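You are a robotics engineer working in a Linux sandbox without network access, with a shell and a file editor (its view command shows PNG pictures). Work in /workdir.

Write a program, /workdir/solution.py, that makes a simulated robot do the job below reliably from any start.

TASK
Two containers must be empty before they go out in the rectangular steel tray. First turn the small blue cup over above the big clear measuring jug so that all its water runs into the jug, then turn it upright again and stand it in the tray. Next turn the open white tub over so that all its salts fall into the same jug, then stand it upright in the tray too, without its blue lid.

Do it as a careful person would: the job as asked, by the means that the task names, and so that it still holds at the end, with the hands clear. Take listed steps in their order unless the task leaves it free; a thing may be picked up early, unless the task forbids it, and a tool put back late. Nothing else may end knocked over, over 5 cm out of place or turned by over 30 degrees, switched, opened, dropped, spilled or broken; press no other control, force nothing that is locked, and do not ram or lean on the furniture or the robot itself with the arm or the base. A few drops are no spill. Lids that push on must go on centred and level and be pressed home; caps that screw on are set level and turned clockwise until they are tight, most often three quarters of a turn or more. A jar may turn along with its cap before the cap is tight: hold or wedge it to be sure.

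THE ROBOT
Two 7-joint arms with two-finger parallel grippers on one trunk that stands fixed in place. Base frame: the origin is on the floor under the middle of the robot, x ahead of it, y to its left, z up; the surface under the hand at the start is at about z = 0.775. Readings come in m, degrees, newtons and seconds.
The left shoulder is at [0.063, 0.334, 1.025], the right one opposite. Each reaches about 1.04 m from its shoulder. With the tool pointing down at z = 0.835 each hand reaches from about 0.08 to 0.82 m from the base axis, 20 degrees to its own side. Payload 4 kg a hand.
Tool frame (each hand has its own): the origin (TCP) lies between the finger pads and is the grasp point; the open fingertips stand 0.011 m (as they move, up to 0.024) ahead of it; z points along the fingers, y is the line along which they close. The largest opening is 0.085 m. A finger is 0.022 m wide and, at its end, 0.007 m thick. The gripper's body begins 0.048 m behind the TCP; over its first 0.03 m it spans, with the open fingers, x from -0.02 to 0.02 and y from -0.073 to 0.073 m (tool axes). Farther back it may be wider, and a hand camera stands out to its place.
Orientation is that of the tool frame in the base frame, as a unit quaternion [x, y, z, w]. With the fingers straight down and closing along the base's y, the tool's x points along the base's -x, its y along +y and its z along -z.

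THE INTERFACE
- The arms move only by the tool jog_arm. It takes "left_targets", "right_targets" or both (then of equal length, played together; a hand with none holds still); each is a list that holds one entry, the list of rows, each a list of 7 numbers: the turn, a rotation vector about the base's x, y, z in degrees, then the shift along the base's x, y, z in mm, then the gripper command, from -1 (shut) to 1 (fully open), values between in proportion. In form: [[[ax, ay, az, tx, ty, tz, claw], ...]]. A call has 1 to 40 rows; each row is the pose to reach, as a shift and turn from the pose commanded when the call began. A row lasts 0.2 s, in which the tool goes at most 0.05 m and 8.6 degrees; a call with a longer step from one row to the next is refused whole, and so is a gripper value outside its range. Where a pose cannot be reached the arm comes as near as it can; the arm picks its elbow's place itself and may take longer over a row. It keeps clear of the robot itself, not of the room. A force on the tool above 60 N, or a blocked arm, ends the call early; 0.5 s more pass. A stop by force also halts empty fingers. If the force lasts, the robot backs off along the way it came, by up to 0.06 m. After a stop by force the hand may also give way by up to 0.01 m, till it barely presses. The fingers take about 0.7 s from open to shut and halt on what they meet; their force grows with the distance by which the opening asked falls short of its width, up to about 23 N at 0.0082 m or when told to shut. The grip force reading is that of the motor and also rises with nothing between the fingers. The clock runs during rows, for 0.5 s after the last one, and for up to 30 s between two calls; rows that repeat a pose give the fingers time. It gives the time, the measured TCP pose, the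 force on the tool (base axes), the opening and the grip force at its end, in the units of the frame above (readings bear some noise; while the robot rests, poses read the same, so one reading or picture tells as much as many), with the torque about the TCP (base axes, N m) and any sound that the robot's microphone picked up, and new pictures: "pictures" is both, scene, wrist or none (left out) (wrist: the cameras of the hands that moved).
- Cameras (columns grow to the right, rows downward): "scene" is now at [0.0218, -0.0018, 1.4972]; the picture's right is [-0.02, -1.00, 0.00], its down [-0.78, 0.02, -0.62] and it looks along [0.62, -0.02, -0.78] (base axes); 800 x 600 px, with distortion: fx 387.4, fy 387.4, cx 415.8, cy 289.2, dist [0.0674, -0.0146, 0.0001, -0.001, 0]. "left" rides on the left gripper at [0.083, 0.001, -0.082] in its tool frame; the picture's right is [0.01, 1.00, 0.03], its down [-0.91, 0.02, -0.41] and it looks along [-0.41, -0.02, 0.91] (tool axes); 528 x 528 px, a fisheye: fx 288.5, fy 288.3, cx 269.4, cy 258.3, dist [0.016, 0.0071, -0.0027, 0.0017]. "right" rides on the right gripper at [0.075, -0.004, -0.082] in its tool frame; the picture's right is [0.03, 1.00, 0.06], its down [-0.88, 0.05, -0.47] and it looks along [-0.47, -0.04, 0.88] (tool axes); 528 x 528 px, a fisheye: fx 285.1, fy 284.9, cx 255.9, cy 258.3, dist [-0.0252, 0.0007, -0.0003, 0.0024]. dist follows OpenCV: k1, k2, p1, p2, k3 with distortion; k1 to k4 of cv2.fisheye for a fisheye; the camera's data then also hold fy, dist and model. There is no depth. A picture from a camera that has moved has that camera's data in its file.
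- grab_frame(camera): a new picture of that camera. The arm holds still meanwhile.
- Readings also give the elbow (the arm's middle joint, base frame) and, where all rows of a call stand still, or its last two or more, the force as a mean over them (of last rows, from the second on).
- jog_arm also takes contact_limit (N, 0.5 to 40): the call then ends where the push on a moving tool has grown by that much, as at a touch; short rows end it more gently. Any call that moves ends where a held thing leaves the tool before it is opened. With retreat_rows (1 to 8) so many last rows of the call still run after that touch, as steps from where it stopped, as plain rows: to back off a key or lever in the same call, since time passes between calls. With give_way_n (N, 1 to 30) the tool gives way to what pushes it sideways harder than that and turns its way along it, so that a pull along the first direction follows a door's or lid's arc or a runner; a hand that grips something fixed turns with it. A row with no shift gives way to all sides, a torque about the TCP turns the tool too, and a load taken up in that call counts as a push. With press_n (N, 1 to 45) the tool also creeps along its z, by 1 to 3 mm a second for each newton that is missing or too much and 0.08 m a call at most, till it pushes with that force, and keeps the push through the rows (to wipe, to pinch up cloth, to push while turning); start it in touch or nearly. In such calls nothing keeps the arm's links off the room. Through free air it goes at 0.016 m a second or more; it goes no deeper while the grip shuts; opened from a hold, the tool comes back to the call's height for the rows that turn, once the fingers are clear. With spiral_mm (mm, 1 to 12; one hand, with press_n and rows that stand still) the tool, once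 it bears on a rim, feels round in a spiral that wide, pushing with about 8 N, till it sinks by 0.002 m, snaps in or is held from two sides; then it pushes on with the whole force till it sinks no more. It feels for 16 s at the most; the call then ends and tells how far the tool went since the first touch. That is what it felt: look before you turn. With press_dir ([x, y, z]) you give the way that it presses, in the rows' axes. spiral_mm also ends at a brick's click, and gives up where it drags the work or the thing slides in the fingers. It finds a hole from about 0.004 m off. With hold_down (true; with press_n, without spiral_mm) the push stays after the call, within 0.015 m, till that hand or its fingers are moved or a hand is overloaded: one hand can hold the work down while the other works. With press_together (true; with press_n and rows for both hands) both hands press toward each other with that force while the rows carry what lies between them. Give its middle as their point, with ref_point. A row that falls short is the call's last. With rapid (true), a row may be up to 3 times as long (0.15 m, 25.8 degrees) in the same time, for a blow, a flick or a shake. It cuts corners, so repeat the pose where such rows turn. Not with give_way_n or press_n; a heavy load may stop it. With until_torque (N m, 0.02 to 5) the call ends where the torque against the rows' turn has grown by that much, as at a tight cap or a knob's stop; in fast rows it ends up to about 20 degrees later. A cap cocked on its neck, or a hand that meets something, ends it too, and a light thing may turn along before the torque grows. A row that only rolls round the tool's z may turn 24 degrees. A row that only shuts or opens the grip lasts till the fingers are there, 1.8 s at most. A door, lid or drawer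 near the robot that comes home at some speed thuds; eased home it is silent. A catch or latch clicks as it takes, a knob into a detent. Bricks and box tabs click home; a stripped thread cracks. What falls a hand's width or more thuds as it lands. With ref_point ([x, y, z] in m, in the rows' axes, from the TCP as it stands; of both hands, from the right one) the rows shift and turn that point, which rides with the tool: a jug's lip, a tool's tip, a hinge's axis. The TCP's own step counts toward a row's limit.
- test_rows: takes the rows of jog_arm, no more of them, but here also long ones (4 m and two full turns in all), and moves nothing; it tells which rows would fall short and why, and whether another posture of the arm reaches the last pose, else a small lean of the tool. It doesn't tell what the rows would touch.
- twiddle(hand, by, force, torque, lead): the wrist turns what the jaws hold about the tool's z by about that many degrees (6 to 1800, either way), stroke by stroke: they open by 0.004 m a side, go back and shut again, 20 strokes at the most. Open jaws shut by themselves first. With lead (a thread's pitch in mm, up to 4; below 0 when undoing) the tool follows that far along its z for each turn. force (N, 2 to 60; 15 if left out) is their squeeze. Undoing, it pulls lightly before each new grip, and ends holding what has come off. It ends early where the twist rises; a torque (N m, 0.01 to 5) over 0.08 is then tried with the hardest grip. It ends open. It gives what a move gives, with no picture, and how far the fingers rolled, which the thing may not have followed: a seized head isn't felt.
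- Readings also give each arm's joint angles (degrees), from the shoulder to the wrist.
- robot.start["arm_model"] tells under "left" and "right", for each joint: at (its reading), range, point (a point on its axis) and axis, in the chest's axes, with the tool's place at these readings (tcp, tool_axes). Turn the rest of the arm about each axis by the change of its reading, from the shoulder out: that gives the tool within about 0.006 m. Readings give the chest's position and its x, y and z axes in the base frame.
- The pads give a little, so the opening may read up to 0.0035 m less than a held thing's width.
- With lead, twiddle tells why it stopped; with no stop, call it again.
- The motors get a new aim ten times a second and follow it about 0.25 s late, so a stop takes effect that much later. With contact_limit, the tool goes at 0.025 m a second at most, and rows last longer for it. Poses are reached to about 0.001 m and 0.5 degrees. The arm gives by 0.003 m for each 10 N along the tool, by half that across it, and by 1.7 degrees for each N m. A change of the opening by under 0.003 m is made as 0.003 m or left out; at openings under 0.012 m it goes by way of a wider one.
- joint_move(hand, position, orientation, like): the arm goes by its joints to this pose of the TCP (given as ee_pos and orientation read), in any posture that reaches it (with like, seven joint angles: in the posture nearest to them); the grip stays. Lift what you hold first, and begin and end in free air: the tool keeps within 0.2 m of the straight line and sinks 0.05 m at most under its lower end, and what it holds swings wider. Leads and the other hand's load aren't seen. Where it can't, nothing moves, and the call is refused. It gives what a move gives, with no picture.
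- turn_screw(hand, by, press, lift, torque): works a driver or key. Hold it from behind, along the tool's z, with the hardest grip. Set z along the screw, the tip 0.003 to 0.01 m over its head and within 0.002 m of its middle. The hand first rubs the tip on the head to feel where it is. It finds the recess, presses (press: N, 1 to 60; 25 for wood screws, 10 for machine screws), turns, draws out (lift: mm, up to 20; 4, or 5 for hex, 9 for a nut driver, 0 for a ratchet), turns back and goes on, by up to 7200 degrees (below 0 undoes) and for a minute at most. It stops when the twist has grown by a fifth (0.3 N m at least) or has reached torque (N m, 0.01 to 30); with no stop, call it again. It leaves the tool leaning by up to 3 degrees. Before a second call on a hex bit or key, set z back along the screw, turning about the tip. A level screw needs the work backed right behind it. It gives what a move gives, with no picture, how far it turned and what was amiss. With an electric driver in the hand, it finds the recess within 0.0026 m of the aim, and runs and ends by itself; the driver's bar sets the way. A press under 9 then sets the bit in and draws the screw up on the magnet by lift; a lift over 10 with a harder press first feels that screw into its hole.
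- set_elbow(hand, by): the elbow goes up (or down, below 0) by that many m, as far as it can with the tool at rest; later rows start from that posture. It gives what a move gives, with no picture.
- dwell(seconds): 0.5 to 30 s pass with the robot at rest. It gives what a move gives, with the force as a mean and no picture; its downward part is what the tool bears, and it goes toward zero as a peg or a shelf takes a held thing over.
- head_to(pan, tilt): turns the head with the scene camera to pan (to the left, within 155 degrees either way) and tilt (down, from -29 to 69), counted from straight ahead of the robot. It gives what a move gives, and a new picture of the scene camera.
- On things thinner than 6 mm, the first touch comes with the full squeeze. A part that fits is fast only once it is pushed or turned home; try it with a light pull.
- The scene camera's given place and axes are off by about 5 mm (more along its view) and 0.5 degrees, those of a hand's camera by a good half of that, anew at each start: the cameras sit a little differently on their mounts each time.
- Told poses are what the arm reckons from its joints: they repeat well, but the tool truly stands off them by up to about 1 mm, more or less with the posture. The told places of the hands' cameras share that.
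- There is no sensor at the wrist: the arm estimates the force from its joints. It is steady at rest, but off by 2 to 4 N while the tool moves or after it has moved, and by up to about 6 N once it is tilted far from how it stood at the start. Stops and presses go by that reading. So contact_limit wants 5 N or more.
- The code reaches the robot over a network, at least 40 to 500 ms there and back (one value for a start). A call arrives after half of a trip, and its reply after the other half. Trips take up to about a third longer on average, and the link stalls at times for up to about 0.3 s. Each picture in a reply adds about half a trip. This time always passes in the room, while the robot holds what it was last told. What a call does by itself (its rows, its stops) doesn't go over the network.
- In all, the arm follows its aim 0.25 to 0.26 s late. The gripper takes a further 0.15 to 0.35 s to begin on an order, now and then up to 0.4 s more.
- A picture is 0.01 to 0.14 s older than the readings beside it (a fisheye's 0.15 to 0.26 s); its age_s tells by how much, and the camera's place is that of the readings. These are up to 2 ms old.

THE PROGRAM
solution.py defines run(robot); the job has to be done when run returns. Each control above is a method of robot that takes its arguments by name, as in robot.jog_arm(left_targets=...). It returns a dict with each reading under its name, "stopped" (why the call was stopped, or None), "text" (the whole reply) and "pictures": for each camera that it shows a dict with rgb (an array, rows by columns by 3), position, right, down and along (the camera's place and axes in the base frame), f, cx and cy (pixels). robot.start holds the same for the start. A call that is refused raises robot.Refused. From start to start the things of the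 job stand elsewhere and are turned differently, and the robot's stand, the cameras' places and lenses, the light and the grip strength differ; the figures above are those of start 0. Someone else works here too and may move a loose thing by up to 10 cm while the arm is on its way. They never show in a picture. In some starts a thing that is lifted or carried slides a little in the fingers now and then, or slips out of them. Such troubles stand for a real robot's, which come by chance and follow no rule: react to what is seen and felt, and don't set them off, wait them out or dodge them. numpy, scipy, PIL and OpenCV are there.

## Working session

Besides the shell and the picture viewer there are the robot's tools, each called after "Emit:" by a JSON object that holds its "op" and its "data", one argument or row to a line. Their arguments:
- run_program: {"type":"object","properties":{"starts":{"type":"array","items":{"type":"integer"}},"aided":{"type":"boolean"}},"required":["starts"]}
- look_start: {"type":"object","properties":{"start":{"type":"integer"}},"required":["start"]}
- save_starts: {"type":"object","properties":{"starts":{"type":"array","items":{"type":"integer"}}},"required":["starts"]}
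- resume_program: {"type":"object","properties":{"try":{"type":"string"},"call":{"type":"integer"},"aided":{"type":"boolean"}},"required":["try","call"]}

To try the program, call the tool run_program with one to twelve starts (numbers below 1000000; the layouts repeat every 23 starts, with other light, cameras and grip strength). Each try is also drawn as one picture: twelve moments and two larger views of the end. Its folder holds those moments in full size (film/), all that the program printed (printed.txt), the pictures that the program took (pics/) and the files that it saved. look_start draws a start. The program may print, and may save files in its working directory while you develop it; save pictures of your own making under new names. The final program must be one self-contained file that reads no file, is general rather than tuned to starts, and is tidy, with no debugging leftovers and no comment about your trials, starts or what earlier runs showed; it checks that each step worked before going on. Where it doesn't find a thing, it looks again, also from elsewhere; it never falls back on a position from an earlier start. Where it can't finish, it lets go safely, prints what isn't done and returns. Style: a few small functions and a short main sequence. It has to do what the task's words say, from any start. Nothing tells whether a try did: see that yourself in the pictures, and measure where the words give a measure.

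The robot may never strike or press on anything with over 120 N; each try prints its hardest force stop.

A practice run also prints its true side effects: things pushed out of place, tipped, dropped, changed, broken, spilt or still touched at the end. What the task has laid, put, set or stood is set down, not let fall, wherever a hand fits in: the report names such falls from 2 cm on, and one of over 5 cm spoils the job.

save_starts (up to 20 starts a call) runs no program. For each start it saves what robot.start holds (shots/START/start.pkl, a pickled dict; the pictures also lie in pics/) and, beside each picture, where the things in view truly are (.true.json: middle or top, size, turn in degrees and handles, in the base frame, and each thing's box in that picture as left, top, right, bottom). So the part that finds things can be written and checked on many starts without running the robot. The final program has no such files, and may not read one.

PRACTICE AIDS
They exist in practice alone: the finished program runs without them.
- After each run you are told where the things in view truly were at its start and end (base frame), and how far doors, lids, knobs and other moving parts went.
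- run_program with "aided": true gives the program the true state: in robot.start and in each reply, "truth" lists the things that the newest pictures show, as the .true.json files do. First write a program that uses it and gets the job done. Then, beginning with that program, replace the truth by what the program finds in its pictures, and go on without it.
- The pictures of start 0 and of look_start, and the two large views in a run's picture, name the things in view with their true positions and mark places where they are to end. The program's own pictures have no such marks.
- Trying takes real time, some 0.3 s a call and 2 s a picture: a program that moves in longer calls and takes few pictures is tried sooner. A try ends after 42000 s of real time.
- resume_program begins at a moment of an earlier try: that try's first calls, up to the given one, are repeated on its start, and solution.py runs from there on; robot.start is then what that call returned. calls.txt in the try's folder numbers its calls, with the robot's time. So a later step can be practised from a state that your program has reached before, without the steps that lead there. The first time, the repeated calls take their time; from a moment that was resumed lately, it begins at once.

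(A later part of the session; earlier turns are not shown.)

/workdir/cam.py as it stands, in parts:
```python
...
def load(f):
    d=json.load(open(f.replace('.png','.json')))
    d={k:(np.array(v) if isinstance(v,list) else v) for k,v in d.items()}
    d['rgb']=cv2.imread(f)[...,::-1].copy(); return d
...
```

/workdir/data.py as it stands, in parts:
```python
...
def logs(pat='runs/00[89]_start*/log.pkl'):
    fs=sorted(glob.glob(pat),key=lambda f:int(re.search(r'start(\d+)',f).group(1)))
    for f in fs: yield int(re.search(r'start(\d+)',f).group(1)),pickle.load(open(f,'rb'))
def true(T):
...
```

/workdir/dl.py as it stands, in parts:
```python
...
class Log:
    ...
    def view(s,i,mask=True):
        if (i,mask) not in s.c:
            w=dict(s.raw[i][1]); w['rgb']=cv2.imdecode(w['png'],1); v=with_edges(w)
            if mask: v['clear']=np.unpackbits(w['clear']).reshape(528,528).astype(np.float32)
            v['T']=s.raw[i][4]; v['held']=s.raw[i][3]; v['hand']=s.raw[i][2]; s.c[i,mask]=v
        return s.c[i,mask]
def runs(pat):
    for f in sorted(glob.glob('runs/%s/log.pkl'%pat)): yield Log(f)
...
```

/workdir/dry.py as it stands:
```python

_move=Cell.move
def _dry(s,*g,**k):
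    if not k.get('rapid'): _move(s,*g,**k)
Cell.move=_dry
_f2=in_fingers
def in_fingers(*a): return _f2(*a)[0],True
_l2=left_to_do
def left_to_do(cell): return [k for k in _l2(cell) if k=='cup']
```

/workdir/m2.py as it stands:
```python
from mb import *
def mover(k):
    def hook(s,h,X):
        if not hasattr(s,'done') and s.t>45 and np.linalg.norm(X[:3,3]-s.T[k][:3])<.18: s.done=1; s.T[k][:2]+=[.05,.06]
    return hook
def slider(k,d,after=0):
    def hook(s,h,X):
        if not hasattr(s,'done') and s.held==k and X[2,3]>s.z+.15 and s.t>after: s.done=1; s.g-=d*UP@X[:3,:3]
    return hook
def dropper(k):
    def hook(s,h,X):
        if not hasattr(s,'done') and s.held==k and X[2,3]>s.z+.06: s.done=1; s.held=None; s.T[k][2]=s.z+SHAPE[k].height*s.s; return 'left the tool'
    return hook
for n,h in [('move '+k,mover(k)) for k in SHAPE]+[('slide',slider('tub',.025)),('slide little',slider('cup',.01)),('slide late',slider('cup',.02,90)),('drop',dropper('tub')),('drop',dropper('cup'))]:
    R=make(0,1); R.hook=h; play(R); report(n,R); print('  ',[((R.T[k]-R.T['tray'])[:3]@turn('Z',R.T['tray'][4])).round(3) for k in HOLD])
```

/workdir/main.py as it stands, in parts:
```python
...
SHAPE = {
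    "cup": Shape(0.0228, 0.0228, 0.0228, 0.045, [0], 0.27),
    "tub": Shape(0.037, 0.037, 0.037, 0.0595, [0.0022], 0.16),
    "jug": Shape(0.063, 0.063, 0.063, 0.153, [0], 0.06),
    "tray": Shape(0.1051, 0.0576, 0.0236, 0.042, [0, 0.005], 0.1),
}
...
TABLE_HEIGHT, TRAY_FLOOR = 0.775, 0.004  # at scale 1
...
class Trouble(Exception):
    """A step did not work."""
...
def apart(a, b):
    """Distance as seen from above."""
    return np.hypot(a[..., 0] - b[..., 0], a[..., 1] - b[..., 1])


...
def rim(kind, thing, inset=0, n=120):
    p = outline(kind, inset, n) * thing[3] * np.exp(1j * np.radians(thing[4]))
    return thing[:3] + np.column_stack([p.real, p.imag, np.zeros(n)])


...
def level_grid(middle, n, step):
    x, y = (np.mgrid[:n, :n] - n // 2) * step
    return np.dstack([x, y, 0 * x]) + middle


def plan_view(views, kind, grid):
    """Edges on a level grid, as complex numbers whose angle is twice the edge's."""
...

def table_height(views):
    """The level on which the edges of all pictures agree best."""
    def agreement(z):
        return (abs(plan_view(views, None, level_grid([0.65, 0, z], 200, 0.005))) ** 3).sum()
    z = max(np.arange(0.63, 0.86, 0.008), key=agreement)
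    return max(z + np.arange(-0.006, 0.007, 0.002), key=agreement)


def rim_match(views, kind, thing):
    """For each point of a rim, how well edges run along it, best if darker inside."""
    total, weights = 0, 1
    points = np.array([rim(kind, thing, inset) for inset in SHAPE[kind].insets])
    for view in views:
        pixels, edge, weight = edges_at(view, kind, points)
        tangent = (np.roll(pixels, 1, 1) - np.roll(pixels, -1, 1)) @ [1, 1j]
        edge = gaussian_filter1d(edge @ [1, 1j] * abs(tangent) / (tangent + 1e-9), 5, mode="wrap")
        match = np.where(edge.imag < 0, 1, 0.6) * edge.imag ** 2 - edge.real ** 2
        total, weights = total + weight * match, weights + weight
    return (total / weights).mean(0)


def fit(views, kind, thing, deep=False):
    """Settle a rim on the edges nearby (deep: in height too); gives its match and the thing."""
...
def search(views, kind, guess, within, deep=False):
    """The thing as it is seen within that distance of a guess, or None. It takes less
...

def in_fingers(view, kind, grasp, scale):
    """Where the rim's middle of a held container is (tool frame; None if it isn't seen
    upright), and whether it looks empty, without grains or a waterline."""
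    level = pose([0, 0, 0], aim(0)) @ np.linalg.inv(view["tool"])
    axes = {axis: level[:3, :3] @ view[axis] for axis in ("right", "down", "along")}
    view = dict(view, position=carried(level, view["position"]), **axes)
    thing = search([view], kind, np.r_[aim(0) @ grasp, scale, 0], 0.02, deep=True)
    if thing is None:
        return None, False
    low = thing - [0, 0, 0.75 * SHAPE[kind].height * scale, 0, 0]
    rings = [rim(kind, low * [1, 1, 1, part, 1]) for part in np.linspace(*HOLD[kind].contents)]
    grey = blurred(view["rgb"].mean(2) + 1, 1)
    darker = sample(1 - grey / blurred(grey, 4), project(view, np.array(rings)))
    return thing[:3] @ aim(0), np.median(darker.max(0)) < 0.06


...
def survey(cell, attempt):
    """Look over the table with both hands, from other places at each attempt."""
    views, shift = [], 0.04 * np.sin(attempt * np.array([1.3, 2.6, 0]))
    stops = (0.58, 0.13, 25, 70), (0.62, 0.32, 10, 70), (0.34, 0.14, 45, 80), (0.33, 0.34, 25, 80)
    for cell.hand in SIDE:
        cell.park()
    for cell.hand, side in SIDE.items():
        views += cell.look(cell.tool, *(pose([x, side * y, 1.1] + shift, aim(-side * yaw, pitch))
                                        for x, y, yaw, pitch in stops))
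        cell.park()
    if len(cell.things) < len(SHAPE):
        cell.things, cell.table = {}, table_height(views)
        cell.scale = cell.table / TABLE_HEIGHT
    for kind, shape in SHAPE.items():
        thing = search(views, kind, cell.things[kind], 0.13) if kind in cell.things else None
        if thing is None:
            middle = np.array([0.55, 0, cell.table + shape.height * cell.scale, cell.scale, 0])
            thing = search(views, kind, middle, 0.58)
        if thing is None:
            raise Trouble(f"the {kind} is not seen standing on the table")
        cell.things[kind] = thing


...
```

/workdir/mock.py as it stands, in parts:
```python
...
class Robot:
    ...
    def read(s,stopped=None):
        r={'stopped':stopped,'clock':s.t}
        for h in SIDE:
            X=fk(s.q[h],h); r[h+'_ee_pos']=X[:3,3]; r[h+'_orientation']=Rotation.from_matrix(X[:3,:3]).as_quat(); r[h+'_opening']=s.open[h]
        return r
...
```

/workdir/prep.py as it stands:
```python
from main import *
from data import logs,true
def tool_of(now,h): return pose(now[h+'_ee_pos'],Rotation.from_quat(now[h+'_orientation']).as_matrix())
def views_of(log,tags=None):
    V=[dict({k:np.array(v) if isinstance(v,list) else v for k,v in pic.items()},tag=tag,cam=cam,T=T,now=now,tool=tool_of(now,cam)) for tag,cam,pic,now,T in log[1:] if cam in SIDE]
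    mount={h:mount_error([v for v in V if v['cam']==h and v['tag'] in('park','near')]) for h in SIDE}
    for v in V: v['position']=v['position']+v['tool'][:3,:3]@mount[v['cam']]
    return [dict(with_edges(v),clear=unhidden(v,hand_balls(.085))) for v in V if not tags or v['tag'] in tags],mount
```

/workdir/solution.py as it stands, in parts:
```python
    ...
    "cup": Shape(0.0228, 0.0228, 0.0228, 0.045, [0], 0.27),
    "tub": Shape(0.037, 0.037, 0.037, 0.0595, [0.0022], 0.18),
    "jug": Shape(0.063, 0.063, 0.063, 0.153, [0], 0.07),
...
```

```bash
cd /workdir && export OMP_NUM_THREADS=1 && sed -i 's/0.0595, \[0.0022\], 0.18)/0.0595, [0.0022], 0.16)/' main.py && (time python mb.py 1 3 > v/mb.txt 2>&1 &) ; time python m2.py 2>&1 | tail -30; sleep 20; cat v/mb.txt; cat main.py devlog.py dry.py > solution.py
```

```text
move cup ll t193 fail0 short0 lim {} elbow z1.25 y-0.41..0.44 jug0.06 pour q6 47
   [array([ 0.052, -0.   ,  0.006]), array([-0.035, -0.   ,  0.02 ])]
move tub ll t193 fail0 short0 lim {} elbow z1.26 y-0.41..0.44 jug0.07 pour q6 47
   [array([ 0.052, -0.   ,  0.006]), array([-0.035, -0.   ,  0.02 ])]
move jug ll t191 fail0 short0 lim {} elbow z1.26 y-0.41..0.44 jug0.12 pour q6 49
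   [array([ 0.052, -0.   ,  0.006]), array([-0.035, -0.   ,  0.02 ])]
Attempt 1 ended: the cup does not stand in the tray
move tray ll t291 fail0 short0 lim {} elbow z1.26 y-0.41..0.50 jug0.07 pour q6 47
   [array([0.052, 0.   , 0.006]), array([-0.035, -0.   ,  0.02 ])]
slide ll t215 fail0 short0 lim {} elbow z1.26 y-0.41..0.44 jug0.07 pour q6 47
   [array([ 0.052, -0.   ,  0.006]), array([-0.035, -0.   ,  0.02 ])]
slide little ll t176 fail0 short0 lim {} elbow z1.26 y-0.41..0.44 jug0.07 pour q6 48
   [array([ 0.052, -0.   ,  0.006]), array([-0.035, -0.   ,  0.02 ])]
slide late ll t216 fail0 short0 lim {} elbow z1.26 y-0.41..0.44 jug0.07 pour q6 47
   [array([ 0.052, -0.   ,  0.006]), array([-0.035, -0.   ,  0.02 ])]
Attempt 1 ended: left the tool
drop ll t247 fail0 short0 lim {} elbow z1.26 y-0.41..0.44 jug0.07 pour q6 47
   [array([ 0.052, -0.   ,  0.006]), array([-0.035, -0.   ,  0.02 ])]
Attempt 1 ended: left the tool
drop ll t246 fail0 short0 lim {} elbow z1.26 y-0.41..0.44 jug0.07 pour q6 47
   [array([ 0.052, -0.   ,  0.006]), array([-0.035, -0.   ,  0.02 ])]
real	0m15.032s
user	0m14.594s
sys	0m0.104s
```

```bash
cd /workdir && sleep 30; cat v/mb.txt; cat m2.py; cat nv.sh
```

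```text
 t177 
from mb import *
def mover(k):
    def hook(s,h,X):
        if not hasattr(s,'done') and s.t>45 and np.linalg.norm(X[:3,3]-s.T[k][:3])<.18: s.done=1; s.T[k][:2]+=[.05,.06]
    return hook
def slider(k,d,after=0):
    def hook(s,h,X):
        if not hasattr(s,'done') and s.held==k and X[2,3]>s.z+.15 and s.t>after: s.done=1; s.g-=d*UP@X[:3,:3]
    return hook
def dropper(k):
    def hook(s,h,X):
        if not hasattr(s,'done') and s.held==k and X[2,3]>s.z+.06: s.done=1; s.held=None; s.T[k][2]=s.z+SHAPE[k].height*s.s; return 'left the tool'
    return hook
for n,h in [('move '+k,mover(k)) for k in SHAPE]+[('slide',slider('tub',.025)),('slide little',slider('cup',.01)),('slide late',slider('cup',.02,90)),('drop',dropper('tub')),('drop',dropper('cup'))]:
    R=make(0,1); R.hook=h; play(R); report(n,R); print('  ',[((R.T[k]-R.T['tray'])[:3]@turn('Z',R.T['tray'][4])).round(3) for k in HOLD])
#!/bin/bash
# nv.sh run t0 t1 [pattern]
awk -v a=$2 -v b=$3 '$1>=a && $1<=b' runs/$1/notes.txt | grep -E "${4:-.}" | grep -vE ' (left|right) [12] \[|every row' | sed 's/jog_arm //; s/, /,/g; s/  */ /g; s/SEARCH //; s/\[ /[/g' | cut -c1-200
```

Emit:
{"op": "run_program", "data": {
  "starts": [84,85,87,71],
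  "aided": true
}}

```text
start 84: the program ran to its end; ended at 113 s after 63 calls; force stops 0; side effects: none; picture: runs/017_start84/film.png
truly, at the start (base frame, m): blue dosing cup middle [0.469, -0.35, 0.793], turned -142.0 degrees; measuring jug middle [0.566, -0.001, 0.847], turned -72.0 degrees; dressing tray top [0.62, 0.379, 0.774], turned -75.0 degrees; salts tub middle [0.737, -0.222, 0.8], turned -172.0 degrees
truly, at the end (base frame, m): blue dosing cup middle [0.634, 0.331, 0.796], turned -101.0 degrees; measuring jug middle [0.566, -0.001, 0.847], turned -72.0 degrees; dressing tray top [0.62, 0.379, 0.774], turned -75.0 degrees; salts tub middle [0.737, -0.222, 0.8], turned -172.0 degrees; dressing tray middle [0.62, 0.379, 0.792], turned -75.0 degrees
truly, parts that move: Sunday lid turns from 0 (shut) to 125 (open) degrees: -0 at the start, -0 to -0 on the way, -0 at the end; Saturday lid turns from 0 (shut) to 125 (open) degrees: -0 at the start, -0 to -0 on the way, -0 at the end; Friday lid turns from 0 (shut) to 125 (open) degrees: -0 at the start, -0 to -0 on the way, -0 at the end; Thursday lid turns from 0 (shut) to 125 (open) degrees: -0 at the start, -0 to -0 on the way, -0 at the end; Wednesday lid turns from 0 (shut) to 125 (open) degrees: -0 at the start, -0 to -0 on the way, -0 at the end; thermometer key slides from 0 (shut) to 2 (open) mm: -0 at the start, -0 to -0 on the way, -0 at the end

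start 85: the program ran to its end; ended at 128 s after 71 calls; force stops 0; side effects: none; picture: runs/017_start85/film.png
truly, at the start (base frame, m): blue dosing cup middle [0.44, -0.353, 0.727], turned -138.0 degrees; measuring jug middle [0.512, -0.132, 0.776], turned -98.0 degrees; dressing tray top [0.428, 0.208, 0.709], turned 87.0 degrees; salts tub middle [0.274, -0.4, 0.733], turned -16.0 degrees; Sunday lid middle [0.659, 0.115, 0.73], turned to -0.0 degrees (shut 0.0, open 125.0); steel gallipot middle [0.548, 0.161, 0.723], turned 116.0 degrees; Saturday lid middle [0.674, 0.095, 0.73], turned to -0.0 degrees (shut 0.0, open 125.0); Friday lid middle [0.69, 0.075, 0.73], turned to -0.0 degrees (shut 0.0, open 125.0); Thursday lid middle [0.705, 0.055, 0.73], turned to -0.0 degrees (shut 0.0, open 125.0); Wednesday lid middle [0.721, 0.035, 0.73], turned to -0.0 degrees (shut 0.0, open 125.0); pill box middle [0.704, 0.055, 0.717], turned 128.0 degrees; dressing tray middle [0.428, 0.208, 0.726], turned 87.0 degrees; Tuesday lid middle [0.736, 0.016, 0.73], turned to -0.0 degrees (shut 0.0, open 125.0); Monday lid middle [0.752, -0.004, 0.73], turned to -0.0 degrees (shut 0.0, open 125.0); tweezer arm middle [0.741, 0.162, 0.711], turned to -0.0 degrees (shut 0.0, open 2.0); tweezers middle [0.747, 0.159, 0.708], turned -119.0 degrees
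truly, at the end (base frame, m): blue dosing cup middle [0.43, 0.154, 0.73], turned -165.0 degrees; measuring jug middle [0.512, -0.132, 0.776], turned -98.0 degrees; dressing tray top [0.43, 0.207, 0.709], turned 87.0 degrees; salts tub middle [0.274, -0.4, 0.733], turned -16.0 degrees; dressing tray middle [0.43, 0.207, 0.726], turned 87.0 degrees; steel gallipot middle [0.548, 0.161, 0.723], turned 116.0 degrees; teaspoon middle [0.554, 0.398, 0.713], turned -66.0 degrees; lid middle [0.822, 0.329, 0.831], turned -76.0 degrees; vitamin capsule middle [0.702, 0.262, 0.716], turned 139.0 degrees; capsule dish middle [0.7, 0.276, 0.716], turned 153.0 degrees
truly, parts that move: Sunday lid turns from 0 (shut) to 125 (open) degrees: -0 at the start, -0 to -0 on the way, -0 at the end; Saturday lid turns from 0 (shut) to 125 (open) degrees: -0 at the start, -0 to -0 on the way, -0 at the end; Friday lid turns from 0 (shut) to 125 (open) degrees: -0 at the start, -0 to -0 on the way, -0 at the end; Thursday lid turns from 0 (shut) to 125 (open) degrees: -0 at the start, -0 to -0 on the way, -0 at the end; Wednesday lid turns from 0 (shut) to 125 (open) degrees: -0 at the start, -0 to -0 on the way, -0 at the end; Tuesday lid turns from 0 (shut) to 125 (open) degrees: -0 at the start, -0 to -0 on the way, -0 at the end; Monday lid turns from 0 (shut) to 125 (open) degrees: -0 at the start, -0 to -0 on the way, -0 at the end; tweezer arm turns from 0 (shut) to 2 (open) degrees: -0 at the start, -0 to -0 on the way, -0 at the end

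start 87: the program ran to its end; ended at 108 s after 63 calls; force stops 0; side effects: none; picture: runs/017_start87/film.png
truly, at the start (base frame, m): blue dosing cup middle [0.297, -0.114, 0.801], turned 121.0 degrees; measuring jug middle [0.448, -0.064, 0.855], turned 95.0 degrees; dressing tray top [0.307, 0.28, 0.782], turned 84.0 degrees; salts tub middle [0.38, -0.333, 0.808], turned 8.0 degrees; dressing tray middle [0.307, 0.28, 0.799], turned 84.0 degrees
truly, at the end (base frame, m): blue dosing cup middle [0.304, 0.23, 0.804], turned 100.0 degrees; measuring jug middle [0.448, -0.064, 0.855], turned 95.0 degrees; dressing tray top [0.307, 0.279, 0.782], turned 84.0 degrees; salts tub middle [0.38, -0.333, 0.808], turned 8.0 degrees; dressing tray middle [0.307, 0.279, 0.799], turned 84.0 degrees; teaspoon middle [0.478, 0.476, 0.786], turned -114.0 degrees; steel gallipot middle [0.527, 0.33, 0.797], turned -170.0 degrees; vitamin capsule middle [0.627, 0.413, 0.789], turned -75.0 degrees; capsule dish middle [0.64, 0.419, 0.789], turned -137.0 degrees; vitamin capsule middle [0.639, 0.438, 0.789], turned -132.0 degrees; vitamin capsule middle [0.655, 0.416, 0.789], turned -151.0 degrees
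truly, parts that move: Sunday lid turns from 0 (shut) to 125 (open) degrees: -0 at the start, -0 to -0 on the way, -0 at the end; Saturday lid turns from 0 (shut) to 125 (open) degrees: -0 at the start, -0 to -0 on the way, -0 at the end; Friday lid turns from 0 (shut) to 125 (open) degrees: -0 at the start, -0 to -0 on the way, -0 at the end; Thursday lid turns from 0 (shut) to 125 (open) degrees: -0 at the start, -0 to -0 on the way, -0 at the end; Wednesday lid turns from 0 (shut) to 125 (open) degrees: -0 at the start, -0 to -0 on the way, -0 at the end; Tuesday lid turns from 0 (shut) to 125 (open) degrees: -0 at the start, -0 to -0 on the way, -0 at the end; Monday lid turns from 0 (shut) to 125 (open) degrees: -0 at the start, -0 to -0 on the way, -0 at the end; tweezer arm turns from 0 (shut) to 2 (open) degrees: -0 at the start, -0 to -0 on the way, -0 at the end

start 71: the program ran to its end; ended at 94 s after 64 calls; force stops 0; side effects: none; picture: runs/017_start71/film.png
truly, at the start (base frame, m): blue dosing cup middle [0.641, -0.059, 0.794], turned -167.0 degrees; measuring jug middle [0.75, 0.085, 0.848], turned 114.0 degrees; dressing tray top [0.604, 0.427, 0.775], turned -142.0 degrees; salts tub middle [0.58, -0.395, 0.801], turned -164.0 degrees
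truly, at the end (base frame, m): blue dosing cup middle [0.558, 0.394, 0.797], turned -154.0 degrees; measuring jug middle [0.75, 0.085, 0.848], turned 114.0 degrees; dressing tray top [0.601, 0.425, 0.775], turned -142.0 degrees; salts tub middle [0.58, -0.395, 0.801], turned -164.0 degrees; dressing tray middle [0.601, 0.425, 0.792], turned -142.0 degrees; steel gallipot middle [0.775, 0.34, 0.79], turned -147.0 degrees; Sunday lid middle [0.851, 0.279, 0.797], turned to -0.0 degrees (shut 0.0, open 125.0)
truly, parts that move: Sunday lid turns from 0 (shut) to 125 (open) degrees: -0 at the start, -0 to -0 on the way, -0 at the end; Saturday lid turns from 0 (shut) to 125 (open) degrees: -0 at the start, -0 to -0 on the way, -0 at the end; Friday lid turns from 0 (shut) to 125 (open) degrees: -0 at the start, -0 to -0 on the way, -0 at the end; Thursday lid turns from 0 (shut) to 125 (open) degrees: -0 at the start, -0 to -0 on the way, -0 at the end; Wednesday lid turns from 0 (shut) to 125 (open) degrees: -0 at the start, -0 to -0 on the way, -0 at the end; Tuesday lid turns from 0 (shut) to 125 (open) degrees: -0 at the start, -0 to -0 on the way, -0 at the end; Monday lid turns from 0 (shut) to 125 (open) degrees: -0 at the start, -0 to -0 on the way, -0 at the end
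```

```bash
cd /workdir; for s in 84 85 87 71; do echo == $s; cat runs/017_start$s/printed.txt; ./nv.sh 017_start$s 45 200 'SEARCH|HOLD'; done; ./nv.sh 017_start71 75 200 '#'
```

```text
== 84
 61.7 cup [10] 0.79/0.06 [0.47 -0.35 0.817 0.996 0. ] moved [1.2 -2. 0. ] err [1. -0.1 1.8] tilt 0 @67
 64.1 cup [11] 0.78/0.04 [0.47 -0.35 0.817 0.996 0. ] moved [-0.5 0.5 0. ] err [0.5 0.4 1.8] tilt 0 @70
 65.8 cup [12] 0.77/0.04 [0.47 -0.35 0.817 0.996 0. ] moved [0.1 -0. 0. ] err [0.6 0.4 1.8] tilt 0 @72
 74.8 HOLD cup 13 0.66/0.00 FULL grasp [10. 0.4 5.5] err [0.8 0.2 -2. ] tilt 0 @83
 83.4 HOLD cup 14 0.66/0.00 FULL grasp [10. 0.5 4.9] err [-0.4 0.8 -3.3] tilt 0 @101
 83.4 jug [14] 0.10/0.02 [0.56 0.015 0.924 0.996 0. ] moved [-0. 1.1 0. ] err [-0.6 1.1 1.4] tilt 0 @101
 89.9 HOLD cup 15 0.66/0.00 FULL grasp [10.3 0.1 3.7] err [-0. 0. -2.8] tilt 0 @118
 97.2 HOLD cup 16 0.62/0.00 FULL grasp [11. 0.3 6.3] err [-0.9 -0.1 -3.9] tilt 2 @134
 97.2 tray [16] 0.15/0.07 [0.619 0.381 0.814 0.996 -74.116] moved [-0.7 1.3 0. ] err [-0.7 1.5 39.8] tilt 0 @134
 110.0 cup [17] 0.58/0.13 [0.634 0.333 0.821 0.996 0. ] moved [0. 3. 0.] err [-0. 2.4 2.8] tilt 0 @159
== 85
 46.7 cup [0,1,2,3,4,5,6,7,8,9] 0.57/0.17 [0.442 -0.356 0.741 0.903 0. ] moved [-108. -355.9 0. ] err [2. -2.9 -6.4] tilt 0 @50
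 46.7 tub [0,1,2,3,4,5,6,7,8,9] 0.32/0.13 [0.275 -0.403 0.754 0.903 0. ] moved [-275.1 -403.1 0. ] err [0.9 -3.1 -6.3] tilt 0 @51
 46.7 jug [0,1,2,3,4,5,6,7,8,9] 0.07/0.05 [0.515 -0.116 0.838 0.903 0. ] moved [-34.8 -116.3 0. ] err [1.2 1.4 -7.8] tilt 0 @52
 46.7 tray [0,1,2,3,4,5,6,7,8,9] 0.21/0.11 [0.429 0.212 0.738 0.903 86.806] moved [-121.4 212. 0. ] err [0.6 4. 28.9] tilt 0 @54
 62.6 cup [10] 0.65/0.00 [0.44 -0.354 0.741 0.903 0. ] moved [-1.8 2. 0. ] err [0.2 -0.9 -6.4] tilt 0 @70
 65.2 cup [11] 0.23/0.07 [0.441 -0.354 0.741 0.903 0. ] moved [1.3 0.1 0. ] err [1.4 -0.8 -6.4] tilt 0 @73
 67.1 cup [12] 0.25/0.07 [0.442 -0.354 0.741 0.903 0. ] moved [0.1 0.2 0. ] err [1.5 -0.6 -6.4] tilt 0 @76
 76.9 HOLD cup 13 0.66/0.00 FULL grasp [9.8 -0.4 15.4] err [-0.6 0.1 -0.2] tilt 0 @91
 85.8 HOLD cup 14 0.71/0.00 FULL grasp [9.8 -0.2 15.4] err [-0.1 0.4 -1. ] tilt 0 @119
 85.8 jug [14] 0.07/0.03 [0.519 -0.124 0.838 0.903 0. ] moved [3.4 -7.4 0. ] err [4.6 -6. -7.8] tilt 0 @119
 93.0 HOLD cup 15 0.69/0.00 FULL grasp [9.9 -0. 15.4] err [-0.6 0.5 -0.4] tilt 0 @137
 100.5 HOLD cup 16 0.67/0.00 FULL grasp [9.8 0.2 15.2] err [0.6 -0. -1. ] tilt 0 @160
 100.5 tray [16] 0.05/0.05 NONE [0.334 0.264 0.738 0.903 85.686] moved [-95. 51.9 0. ] err [-94.5 55.8 28.9] tilt 0 @160
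 110.5 HOLD cup 17 0.68/0.00 FULL grasp [10.1 0.2 15.6] err [0.2 -0.3 0.2] tilt 0 @180
 110.5 HOLD cup 18 0.70/0.00 FULL grasp [9.9 -0. 15.5] err [-57.5 48.2 56. ] tilt 0 @180
 110.5 HOLD cup 19 0.67/0.00 FULL grasp [10.4 -0.1 15.7] err [75. 4.7 56.5] tilt 0 @180
 110.5 HOLD cup 20 0.68/0.00 FULL grasp [10. -0.1 15.3] err [-0.4 -0.2 -0.5] tilt 0 @181
 110.5 tray [18,19,20] 0.11/0.06 [0.431 0.202 0.738 0.903 86.476] moved [2.2 -10.3 0. ] err [2.8 -6.3 28.9] tilt 0 @181
 125.0 cup [21] 0.44/0.18 [0.43 0.15 0.744 0.903 0. ] moved [1.8 -5. 0. ] err [0.2 -3.7 -5.7] tilt 0 @209
== 87
 59.2 cup [10] 0.84/0.06 [0.297 -0.113 0.825 1.006 0. ] moved [-1.7 -0. 0. ] err [0.2 0.6 2.3] tilt 0 @66
 61.5 cup [11] 0.89/0.05 [0.297 -0.113 0.825 1.006 0. ] moved [-0.2 -0. 0. ] err [-0. 0.6 2.3] tilt 0 @70
 63.3 cup [12] 0.87/0.06 [0.297 -0.113 0.825 1.006 0. ] moved [0.1 0.4 0. ] err [0.1 1. 2.3] tilt 0 @72
 71.8 HOLD cup 13 0.79/0.00 FULL grasp [9.6 0.2 5.8] err [0.1 0.5 -1.3] tilt 0 @84
 79.2 HOLD cup 14 0.76/0.00 FULL grasp [9.4 0.1 5.4] err [0.1 0.3 -2.3] tilt 1 @106
 79.2 jug [14] 0.08/0.06 [0.45 -0.078 0.934 1.006 0. ] moved [-0.4 5.3 0. ] err [0.4 2.4 1. ] tilt 0 @106
 85.8 HOLD cup 15 0.80/0.00 FULL grasp [11.6 0.2 6.3] err [0.4 -0.3 -2.5] tilt 2 @131
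 92.7 HOLD cup 16 0.79/0.00 FULL grasp [15.1 -0. 9. ] err [0.2 -0.8 -3.7] tilt 5 @154
 92.7 tray [16] 0.15/0.05 [0.309 0.28 0.822 1.006 83.793] moved [0.1 1.2 0. ] err [1.7 0.4 40.3] tilt 0 @154
 105.5 cup [17] 0.62/0.18 [0.306 0.232 0.829 1.006 0. ] moved [2.4 1.5 0. ] err [2.4 1.5 3.3] tilt 0 @199
== 71
 51.7 cup [10] 0.80/0.08 [0.642 -0.06 0.815 0.994 0. ] moved [-1. -0.9 0. ] err [0.7 -1.2 -1.3] tilt 0 @58
 53.6 cup [11] 0.66/0.10 [0.642 -0.061 0.815 0.994 0. ] moved [0.6 -0.5 0. ] err [1.3 -1.7 -1.3] tilt 0 @61
 54.8 cup [12] 0.67/0.14 [0.643 -0.061 0.815 0.994 0. ] moved [0.3 -0.3 0. ] err [1.6 -2. -1.3] tilt 0 @63
 62.4 HOLD cup 13 0.64/0.00 FULL grasp [10.6 -0.2 10.9] err [1.5 -1.1 -0.8] tilt 0 @73
 67.8 HOLD cup 14 0.66/0.00 FULL grasp [10.6 -0.3 10.5] err [2.1 -1.9 -0.9] tilt 0 @85
 67.8 jug [14] 0.12/0.01 [0.757 0.071 0.922 0.994 0. ] moved [-4.3 -2.7 0. ] err [0.3 0.2 -2. ] tilt 0 @85
 74.0 HOLD cup 15 0.66/0.00 FULL grasp [10.7 0.1 10.3] err [2. -1.5 -1.1] tilt 0 @95
 79.7 HOLD cup 16 0.71/0.00 FULL grasp [11.6 -0.2 13.2] err [2.5 -0.7 -1.9] tilt 2 @114
 79.7 tray [16] 0.19/0.11 [0.603 0.43 0.812 0.994 38.269] moved [-0.7 0.7 0. ] err [-1.5 3.2 36.7] tilt 0 @115
 91.5 cup [17] 0.58/0.13 [0.56 0.394 0.819 0.994 0. ] moved [-3.1 -4. 0. ] err [1.6 -0.2 -0.3] tilt 0 @137
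 77.7 #53 right 13 [0.5339,0.2602,0.9621] [42,43,2,73,-51,34,72] E [0.28,-0.14,1.33] 0.0415 18.0 [1.0,-0.7,0.0] @109
 78.6 #54 set_elbow right 0 [0.5339,0.2601,0.9621] [42,43,2,73,-51,34,72] E [0.28,-0.14,1.33] 0.0415 18.1 [1.0,-0.7,0.1] @111
 82.0 #58 right 6 [0.5585,0.3876,0.8654] [50,65,7,45,-47,35,59] E [0.31,-0.04,1.2] 0.0415 17.7 [0.3,-1.7,-0.1] @118
 86.8 #59 right 20 [0.5602,0.3865,0.8065] [49,70,5,46,-52,31,66] E [0.32,-0.03,1.17] 0.0408 14.7 [0.7,0.2,2.8] stopped in row 20 (right hand): the force on the tool changed by as much as was asked; th
 89.8 #61 right 5 [0.5597,0.3862,0.8563] [50,66,8,45,-50,36,61] E [0.31,-0.04,1.19] 0.0507 0.1 [2.1,-1.2,-0.9] @134
 91.5 #62 right 6 [0.5323,0.2604,0.9596] [42,43,1,74,-50,33,72] E [0.28,-0.14,1.33] 0.0847 0.0 [-0.5,-0.7,0.1] @136
 93.5 #64 right 5 [0.5321,0.2605,1.0997] [46,37,10,59,-42,51,55] E [0.24,-0.15,1.36] 0.0847 0.1 [-0.1,-1.8,-0.4] @138
```

```bash
cd /workdir && export OMP_NUM_THREADS=1 && cat dl.py data.py; ls runs | tr '\n' ' '
```

```text
import pickle,glob,re
from main import *
class Log:
    def __init__(s,f):
        s.st=int(re.search(r'start(\d+)',f)[1]); L=pickle.load(open(f,'rb')); s.raw={e[1]['id']:e for e in L if e[0]=='view'}
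        s.searches=[e[1:] for e in L if e[0]=='search']; s.c={}
    def view(s,i,mask=True):
        if (i,mask) not in s.c:
            w=dict(s.raw[i][1]); w['rgb']=cv2.imdecode(w['png'],1); v=with_edges(w)
            if mask: v['clear']=np.unpackbits(w['clear']).reshape(528,528).astype(np.float32)
            v['T']=s.raw[i][4]; v['held']=s.raw[i][3]; v['hand']=s.raw[i][2]; s.c[i,mask]=v
        return s.c[i,mask]
def runs(pat):
    for f in sorted(glob.glob('runs/%s/log.pkl'%pat)): yield Log(f)
def crop(v,t,half,n=200):
    im=sample(v['rgb'],project(v,level_grid(t[:3],n,2*half/n)))[...,::-1].astype(float)
    return (im*230/max(1,np.percentile(im,98))).clip(0,255).astype(np.uint8).copy()
def dots(im,kind,t,c,half,n=200,col=(0,0,255)):
    for p in (rim(kind,t)[::10]-c[:3])/half*n/2+n/2: cv2.circle(im,(int(round(p[1])),int(round(p[0]))),1,col,-1)
    return im
import pickle,glob,numpy as np,re
from base import turn
def logs(pat='runs/00[89]_start*/log.pkl'):
    fs=sorted(glob.glob(pat),key=lambda f:int(re.search(r'start(\d+)',f).group(1)))
    for f in fs: yield int(re.search(r'start(\d+)',f).group(1)),pickle.load(open(f,'rb'))
def true(T):
    "name -> x,y,rim z,scale,yaw"
    J=T['measuring jug']; s=(J['size'][0]+J['size'][2]+T['dressing tray']['size'][0])/(.183+.153+.182); z0=J['foot_top_z'][0]
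    m=np.array(J['centre'])-0.016*s*turn([0,0,1],J['yaw'])[:,0]
    o={'jug':[m[0],m[1],J['foot_top_z'][1],s,J['yaw']]}
    for k,n in (('cup','blue dosing cup'),('tub','salts tub')): o[k]=[*T[n]['centre'][:2],T[n]['foot_top_z'][1],s,0]
    t=T['dressing tray']; o['tray']=[*t['top'][:2],z0+.042*s,s,t['yaw']]
    return {k:np.array(v) for k,v in o.items()},z0,s
003_start0 004_start0 005_start0 006_start0 007_start0 008_start0 008_start1 008_start10 008_start11 008_start2 008_start3 008_start4 008_start5 008_start6 008_start7 008_start8 008_start9 009_start12 009_start13 009_start14 009_start15 009_start16 009_start17 009_start18 009_start19 009_start20 009_start21 009_start22 009_start57 010_start24 010_start26 010_start27 010_start28 010_start29 010_start30 010_start33 010_start34 010_start36 010_start37 010_start38 010_start42 011_start6 011_start69 011_start7 011_start70 011_start71 011_start72 011_start73 011_start74 011_start77 011_start78 011_start79 011_start80 012_start14 013_start78 014_start71 014_start73 014_start78 014_start81 014_start82 014_start83 014_start84 014_start85 014_start86 014_start87 014_start88 014_start89 015_start85 016_start85 017_start71 017_start84 017_start85 017_start87 
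```

```bash
cd /workdir && export OMP_NUM_THREADS=1 && cat > t39.py <<'E'
import sys,time,pickle
from prep import *
import dl
cv2.setNumThreads(1)
def cases():
    seen=set()
    for pat in ('017_*','014_*','011_*'):
      for L in dl.runs(pat):
        if L.st in seen: continue
        seen.add(L.st)
        V=[L.view(i) for i in range(10)]
        T,z0,s=true(V[-1]['T']); yield L.st,V,T,z0,s
    for st,log in logs('runs/0[01][890]_start*/log.pkl'):
        T,z0,s=true([e for e in log[1:] if e[0]=='near'][-1][4])
        A,m=views_of(log); V=[v for v in A if v['tag'] in('park','near')]
        if len(V)>=10: yield st,V,T,z0,s
if __name__=='__main__':
  R=[]
  for st,V,T,z0,s in cases():
    z=table_height(V); sg=z/TABLE_HEIGHT; r=[z-z0,(sg-s)/10]; Q=[]
    for k in ('cup','tub','jug','tray'):
        g=np.array([*T[k][:2],z+SHAPE[k].height*sg,sg,T[k][4]])
        q0,t0=fit(V,k,g)
        q,t=fit(V,k,t0,True); r.append(t[2]-SHAPE[k].height*sg-z0); Q+=[q0,q]
    R.append(r); print(st,(1000*np.array(r)).round(1),np.round(Q,2),flush=True)
  R=1000*np.array(R); print(np.median(R,0).round(1),R.std(0).round(1)); np.save('R.npy',R)
E
time python t39.py
```

```text
71 [-1.  -0.6 -0.7 -0.9 -0.4 -1.4] [0.52 0.53 0.37 0.37 0.14 0.14 0.24 0.24]
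84 [ 1.   0.6 -1.1 -0.5 -1.7 -1. ] [0.63 0.65 0.43 0.45 0.11 0.13 0.28 0.3 ]
85 [-6.  -1.2 -1.9 -3.4  0.   0.2] [0.57 0.61 0.32 0.33 0.07 0.14 0.21 0.23]
87 [ 2.  -0.3 -2.1 -0.9 -0.6 -0.6] [0.49 0.56 0.25 0.3  0.09 0.13 0.24 0.26]
73 [ 1.  -1.2 -3.4 -2.7  0.4  6.6] [0.55 0.62 0.36 0.51 0.14 0.14 0.21 0.22]
78 [ 7.   0.9  0.   1.1 -0.3  7.2] [0.44 0.62 0.18 0.27 0.09 0.22 0.19 0.19]
81 [ 2.   0.8 -1.5  0.4 -1.8 -0.7] [0.56 0.62 0.3  0.31 0.13 0.18 0.27 0.3 ]
82 [-1.  -1.6 -1.8  0.2  1.3  2.1] [0.6  0.6  0.31 0.31 0.15 0.18 0.29 0.31]
83 [-1.   0.7 -5.1 -2.4 -2.3 -1.5] [0.5  0.54 0.3  0.29 0.19 0.19 0.25 0.25]
86 [ 1.  -1.4  0.2  1.7  2.2  3.1] [0.62 0.63 0.49 0.49 0.13 0.13 0.26 0.27]
88 [-1.  -1.5 -2.3 -0.6  1.2  1.2] [0.54 0.55 0.39 0.39 0.16 0.18 0.23 0.24]
89 [ 2.   0.7 -4.  -2.4 -1.1 -1.6] [0.51 0.59 0.24 0.27 0.12 0.13 0.2  0.21]
6 [-1.  -0.2  0.8  1.7  3.8 -0.1] [0.64 0.65 0.38 0.41 0.14 0.22 0.26 0.26]
69 [ 1.   0.1 -3.7 -2.8 -1.6  0. ] [0.54 0.66 0.27 0.29 0.18 0.21 0.24 0.25]
7 [ 0.   0.  -2.8 -1.2 -0.   2. ] [0.61 0.63 0.34 0.36 0.19 0.19 0.21 0.22]
70 [ 0.   0.3 -3.2  1.1 -1.7 -1.4] [0.58 0.63 0.28 0.29 0.17 0.19 0.25 0.25]
72 [ 2.   0.6 -3.9 -2.  -1.6 -2.4] [0.47 0.61 0.27 0.28 0.13 0.21 0.25 0.3 ]
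74 [-2.   0.  -5.1 -2.4 -2.2 -1.8] [0.59 0.65 0.47 0.47 0.16 0.16 0.25 0.25]
77 [ 0.  -1.4 -1.3  0.6  0.1 -0.4] [0.67 0.67 0.38 0.38 0.15 0.15 0.26 0.26]
79 [-2.  -0.7 -4.4 -2.2  0.1  0.7] [0.58 0.59 0.47 0.47 0.27 0.29 0.24 0.25]
80 [ 1.  -0.7 -0.5  0.4  0.7 -1.2] [0.58 0.59 0.43 0.43 0.25 0.25 0.29 0.3 ]
24 [ 4.   0.8 -2.6 -2.3 -1.3 -1.4] [0.42 0.59 0.23 0.25 0.09 0.17 0.23 0.27]
26 [ 2.   0.6 -2.6  0.3 -2.7  0.2] [0.48 0.6  0.27 0.27 0.11 0.14 0.3  0.31]
27 [ 1.  -1.2  1.2  1.8  3.8  5.8] [0.62 0.62 0.38 0.38 0.07 0.08 0.2  0.22]
28 [ 2.   0.5 -2.  -0.6 -2.1 -1.5] [0.56 0.66 0.34 0.38 0.14 0.21 0.28 0.3 ]
29 [-1.  -0.2 -2.7 -1.1  0.3 -2.5] [0.49 0.49 0.4  0.4  0.16 0.16 0.23 0.23]
30 [ 2.   0.3 -1.8 -1.2 -0.  -0.4] [0.6  0.66 0.29 0.39 0.1  0.13 0.22 0.24]
33 [ 2.  -0.2 -1.3  0.6 -0.3 -0.4] [0.54 0.56 0.37 0.38 0.17 0.18 0.24 0.26]
34 [ 5.  -0.2 -0.3  0.9  7.9  1.2] [0.5  0.56 0.36 0.4  0.13 0.15 0.24 0.26]
36 [-1.  -1.6 -3.4 -0.7  0.7  2.6] [0.56 0.58 0.37 0.37 0.16 0.17 0.25 0.29]
37 [ 3.   1.3 -3.2 -1.7 -4.8 -3.9] [0.55 0.66 0.29 0.34 0.09 0.2  0.22 0.25]
38 [ 1.   0.6 -2.6 -1.8 -2.3 -1.7] [0.59 0.65 0.36 0.39 0.12 0.16 0.26 0.28]
42 [ 1.  -1.2 -4.8 -2.4  0.8  2. ] [0.49 0.57 0.36 0.44 0.21 0.21 0.25 0.25]
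[ 1.  -0.2 -2.3 -0.9 -0.3 -0.4] [2.3 0.9 1.6 1.5 2.3 2.5]
real	1m53.534s
user	1m52.068s
sys	0m0.944s
```

```bash
cd /workdir && python - <<'E'
import numpy as np
R=np.load('R.npy')
for w in (0,.5,.6,.7,.8,1):
    e=R[:,0]*(1-w)+w*(R[:,2]+2)
    print(w,'true',e.mean().round(1),e.std().round(2),e.min().round(1),e.max().round(1),*[(k,(e-R[:,i]).mean().round(1),(e-R[:,i]).std().round(2),abs(e-R[:,i]).max().round(1)) for k,i in(('tub',3),('jug',4),('tray',5))])
E
```

```text
0 true 0.8 2.27 -6.0 7.0 ('tub', np.float64(1.6), np.float64(2.3), np.float64(6.3)) ('jug', np.float64(1.0), np.float64(3.17), np.float64(7.8)) ('tray', np.float64(0.5), np.float64(3.09), np.float64(6.9))
0.5 true 0.3 1.54 -2.9 4.5 ('tub', np.float64(1.0), np.float64(1.3), np.float64(4.1)) ('jug', np.float64(0.4), np.float64(2.32), np.float64(5.7)) ('tray', np.float64(-0.0), np.float64(2.54), np.float64(6.8))
0.6 true 0.2 1.48 -2.7 4.0 ('tub', np.float64(0.9), np.float64(1.15), np.float64(3.6)) ('jug', np.float64(0.3), np.float64(2.19), np.float64(5.3)) ('tray', np.float64(-0.1), np.float64(2.48), np.float64(7.1))
0.7 true 0.1 1.46 -2.8 3.5 ('tub', np.float64(0.8), np.float64(1.04), np.float64(3.2)) ('jug', np.float64(0.2), np.float64(2.09), np.float64(5.2)) ('tray', np.float64(-0.2), np.float64(2.46), np.float64(7.3))
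0.8 true -0.0 1.48 -2.9 3.0 ('tub', np.float64(0.7), np.float64(0.98), np.float64(2.7)) ('jug', np.float64(0.1), np.float64(2.01), np.float64(5.5)) ('tray', np.float64(-0.3), np.float64(2.45), np.float64(7.6))
1 true -0.2 1.62 -3.1 3.2 ('tub', np.float64(0.5), np.float64(1.04), np.float64(3.5)) ('jug', np.float64(-0.1), np.float64(1.93), np.float64(6.2)) ('tray', np.float64(-0.5), np.float64(2.51), np.float64(8.1))
```

```bash
cd /workdir && export OMP_NUM_THREADS=1 && cp main.py main_v3.py && python - <<'E'
s=open('main.py').read()
old=s[s.index("def table_height(views):"):s.index("def rim_match")]
s=s.replace(old,"")
new='''def search_table(views, kind, table):
    """The thing as it is seen standing anywhere on a table of that height, or None."""
    scale = table / TABLE_HEIGHT
    return search(views, kind, np.r_[0.55, 0, table + SHAPE[kind].height * scale, scale, 0], 0.58)


def table_height(views):
    """The level on which the edges of all pictures agree best, refined by the cup's rim."""
    def agreement(z):
        return (abs(plan_view(views, None, level_grid([0.65, 0, z], 200, 0.005))) ** 3).sum()
    z = max(np.arange(0.63, 0.86, 0.005), key=agreement)
    cup = search_table(views, "cup", z)
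    if cup is None:
        return z
    return z + 0.8 * (fit(views, "cup", cup, deep=True)[1][2] + 0.002 - cup[2])


def in_fingers('''
s=s.replace("def in_fingers(",new,1)
old=s[s.index("            middle = np.array([0.55"):s.index("        if thing is None:\n            raise Trouble(f\"the {kind} is not seen standing")]
s=s.replace(old,"            thing = search_table(views, kind, cell.table)\n")
open('main.py','w').write(s)
E
cat > t40.py <<'E'
import sys,main
from t39 import *
F=[]; _f=main.fit
def f2(*a,**k):
    r=_f(*a,**k); F.append(r); return r
main.fit=f2
R={}; Z=[]
for i,(st,V,T,z0,s) in enumerate(cases()):
    if i%2!=int(sys.argv[1]): continue
    z=table_height(V); Z.append(1000*(z-z0))
    for k in T:
        F.clear(); r=search_table(V,k,z); t=T[k]
        good=[(f[0],f[1],j) for j,f in enumerate(F) if apart(f[1],t)<.012]; bad=max([f[0] for f in F if apart(f[1],t)>=.012],default=0)
        q,x,j=max(good,key=itemgetter(0),default=(0,t+.012,9)); R.setdefault(k,[]).append((st,q,bad,1000*apart(x,t),min([g[2] for g in good],default=9)))
print(len(Z),'table',np.mean(Z).round(1),np.std(Z).round(1),min(Z).round(1),max(Z).round(1))
for k,r in R.items():
    r=np.array(r); ra=r[:,1]/(r[:,2]+1e-3); o=np.argsort(ra)[:4]
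    print(k,'q',np.sort(r[:,1])[:3].round(2),np.median(r[:,1]).round(2),'bad',r[:,2].max().round(2),'ratio',ra[o].round(2),r[o,0].astype(int),'err',r[:,3].mean().round(1),r[:,3].max().round(1),'rank',r[:,4].max())
E
python t40.py 0 > v/a0.txt & python t40.py 1; wait; cat v/a0.txt; grep -n "table_height\|search" mock.py
```

```text
16 table -0.1 1.6 -2.7 2.9
jug q [0.08 0.12 0.12] 0.16 bad 0.07 ratio [1.77 2.35 2.54 2.64] [27 87 36 29] err 1.6 3.3 rank 2.0
cup q [0.48 0.54 0.55] 0.59 bad 0.21 ratio [2.82 2.83 2.98 3.  ] [82 36 38 29] err 1.6 2.4 rank 1.0
tub q [0.24 0.26 0.27] 0.37 bad 0.15 ratio [2.16 2.29 2.34 2.43] [89 82 70 78] err 1.7 2.8 rank 1.0
tray q [0.21 0.21 0.22] 0.25 bad 0.18 ratio [1.62 1.65 1.66 1.76] [86 82 89 87] err 1.7 3.4 rank 1.0
17 table -0.0 1.3 -2.6 2.0
jug q [0.12 0.13 0.13] 0.16 bad 0.06 ratio [2.08 2.45 2.88 2.92] [34 71 30 85] err 1.9 6.9 rank 1.0
cup q [0.52 0.52 0.53] 0.6 bad 0.23 ratio [2.3  2.44 2.61 2.61] [83 88 34 73] err 1.5 2.8 rank 1.0
tub q [0.25 0.28 0.28] 0.37 bad 0.15 ratio [2.14 2.24 2.58 2.68] [83 71  6 26] err 1.8 4.2 rank 1.0
tray q [0.21 0.21 0.22] 0.25 bad 0.18 ratio [1.49 1.53 1.69 1.73] [73 42 71 30] err 1.9 5.6 rank 1.0
56:    main.with_edges=lambda v:v; main.mount_error=lambda v:np.zeros(3); main.unhidden=lambda *a:0; main.table_height=lambda v:R.z
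57:    main.search=lambda V,k,g,w,deep=False: np.r_[R.T[k][:2],g[2:4],R.T[k][4]] if apart(R.T[k],g)<w else None
```

```bash
cd /workdir && export OMP_NUM_THREADS=1 && python mock.py 0 3 | tail -2 && cat main.py devlog.py > solution.py && cp main.py main_v3.py
```

```text
177 left 5 [0.3  0.51 1.1 ] [-78.  45.   0.] [-60  19   4  90 -28 108 143] [0.13 0.45 1.42] None
3 ll t177 fail0 short0 lim {} elbow z1.26 y-0.41..0.54 jug0.07 pour q6 51
```

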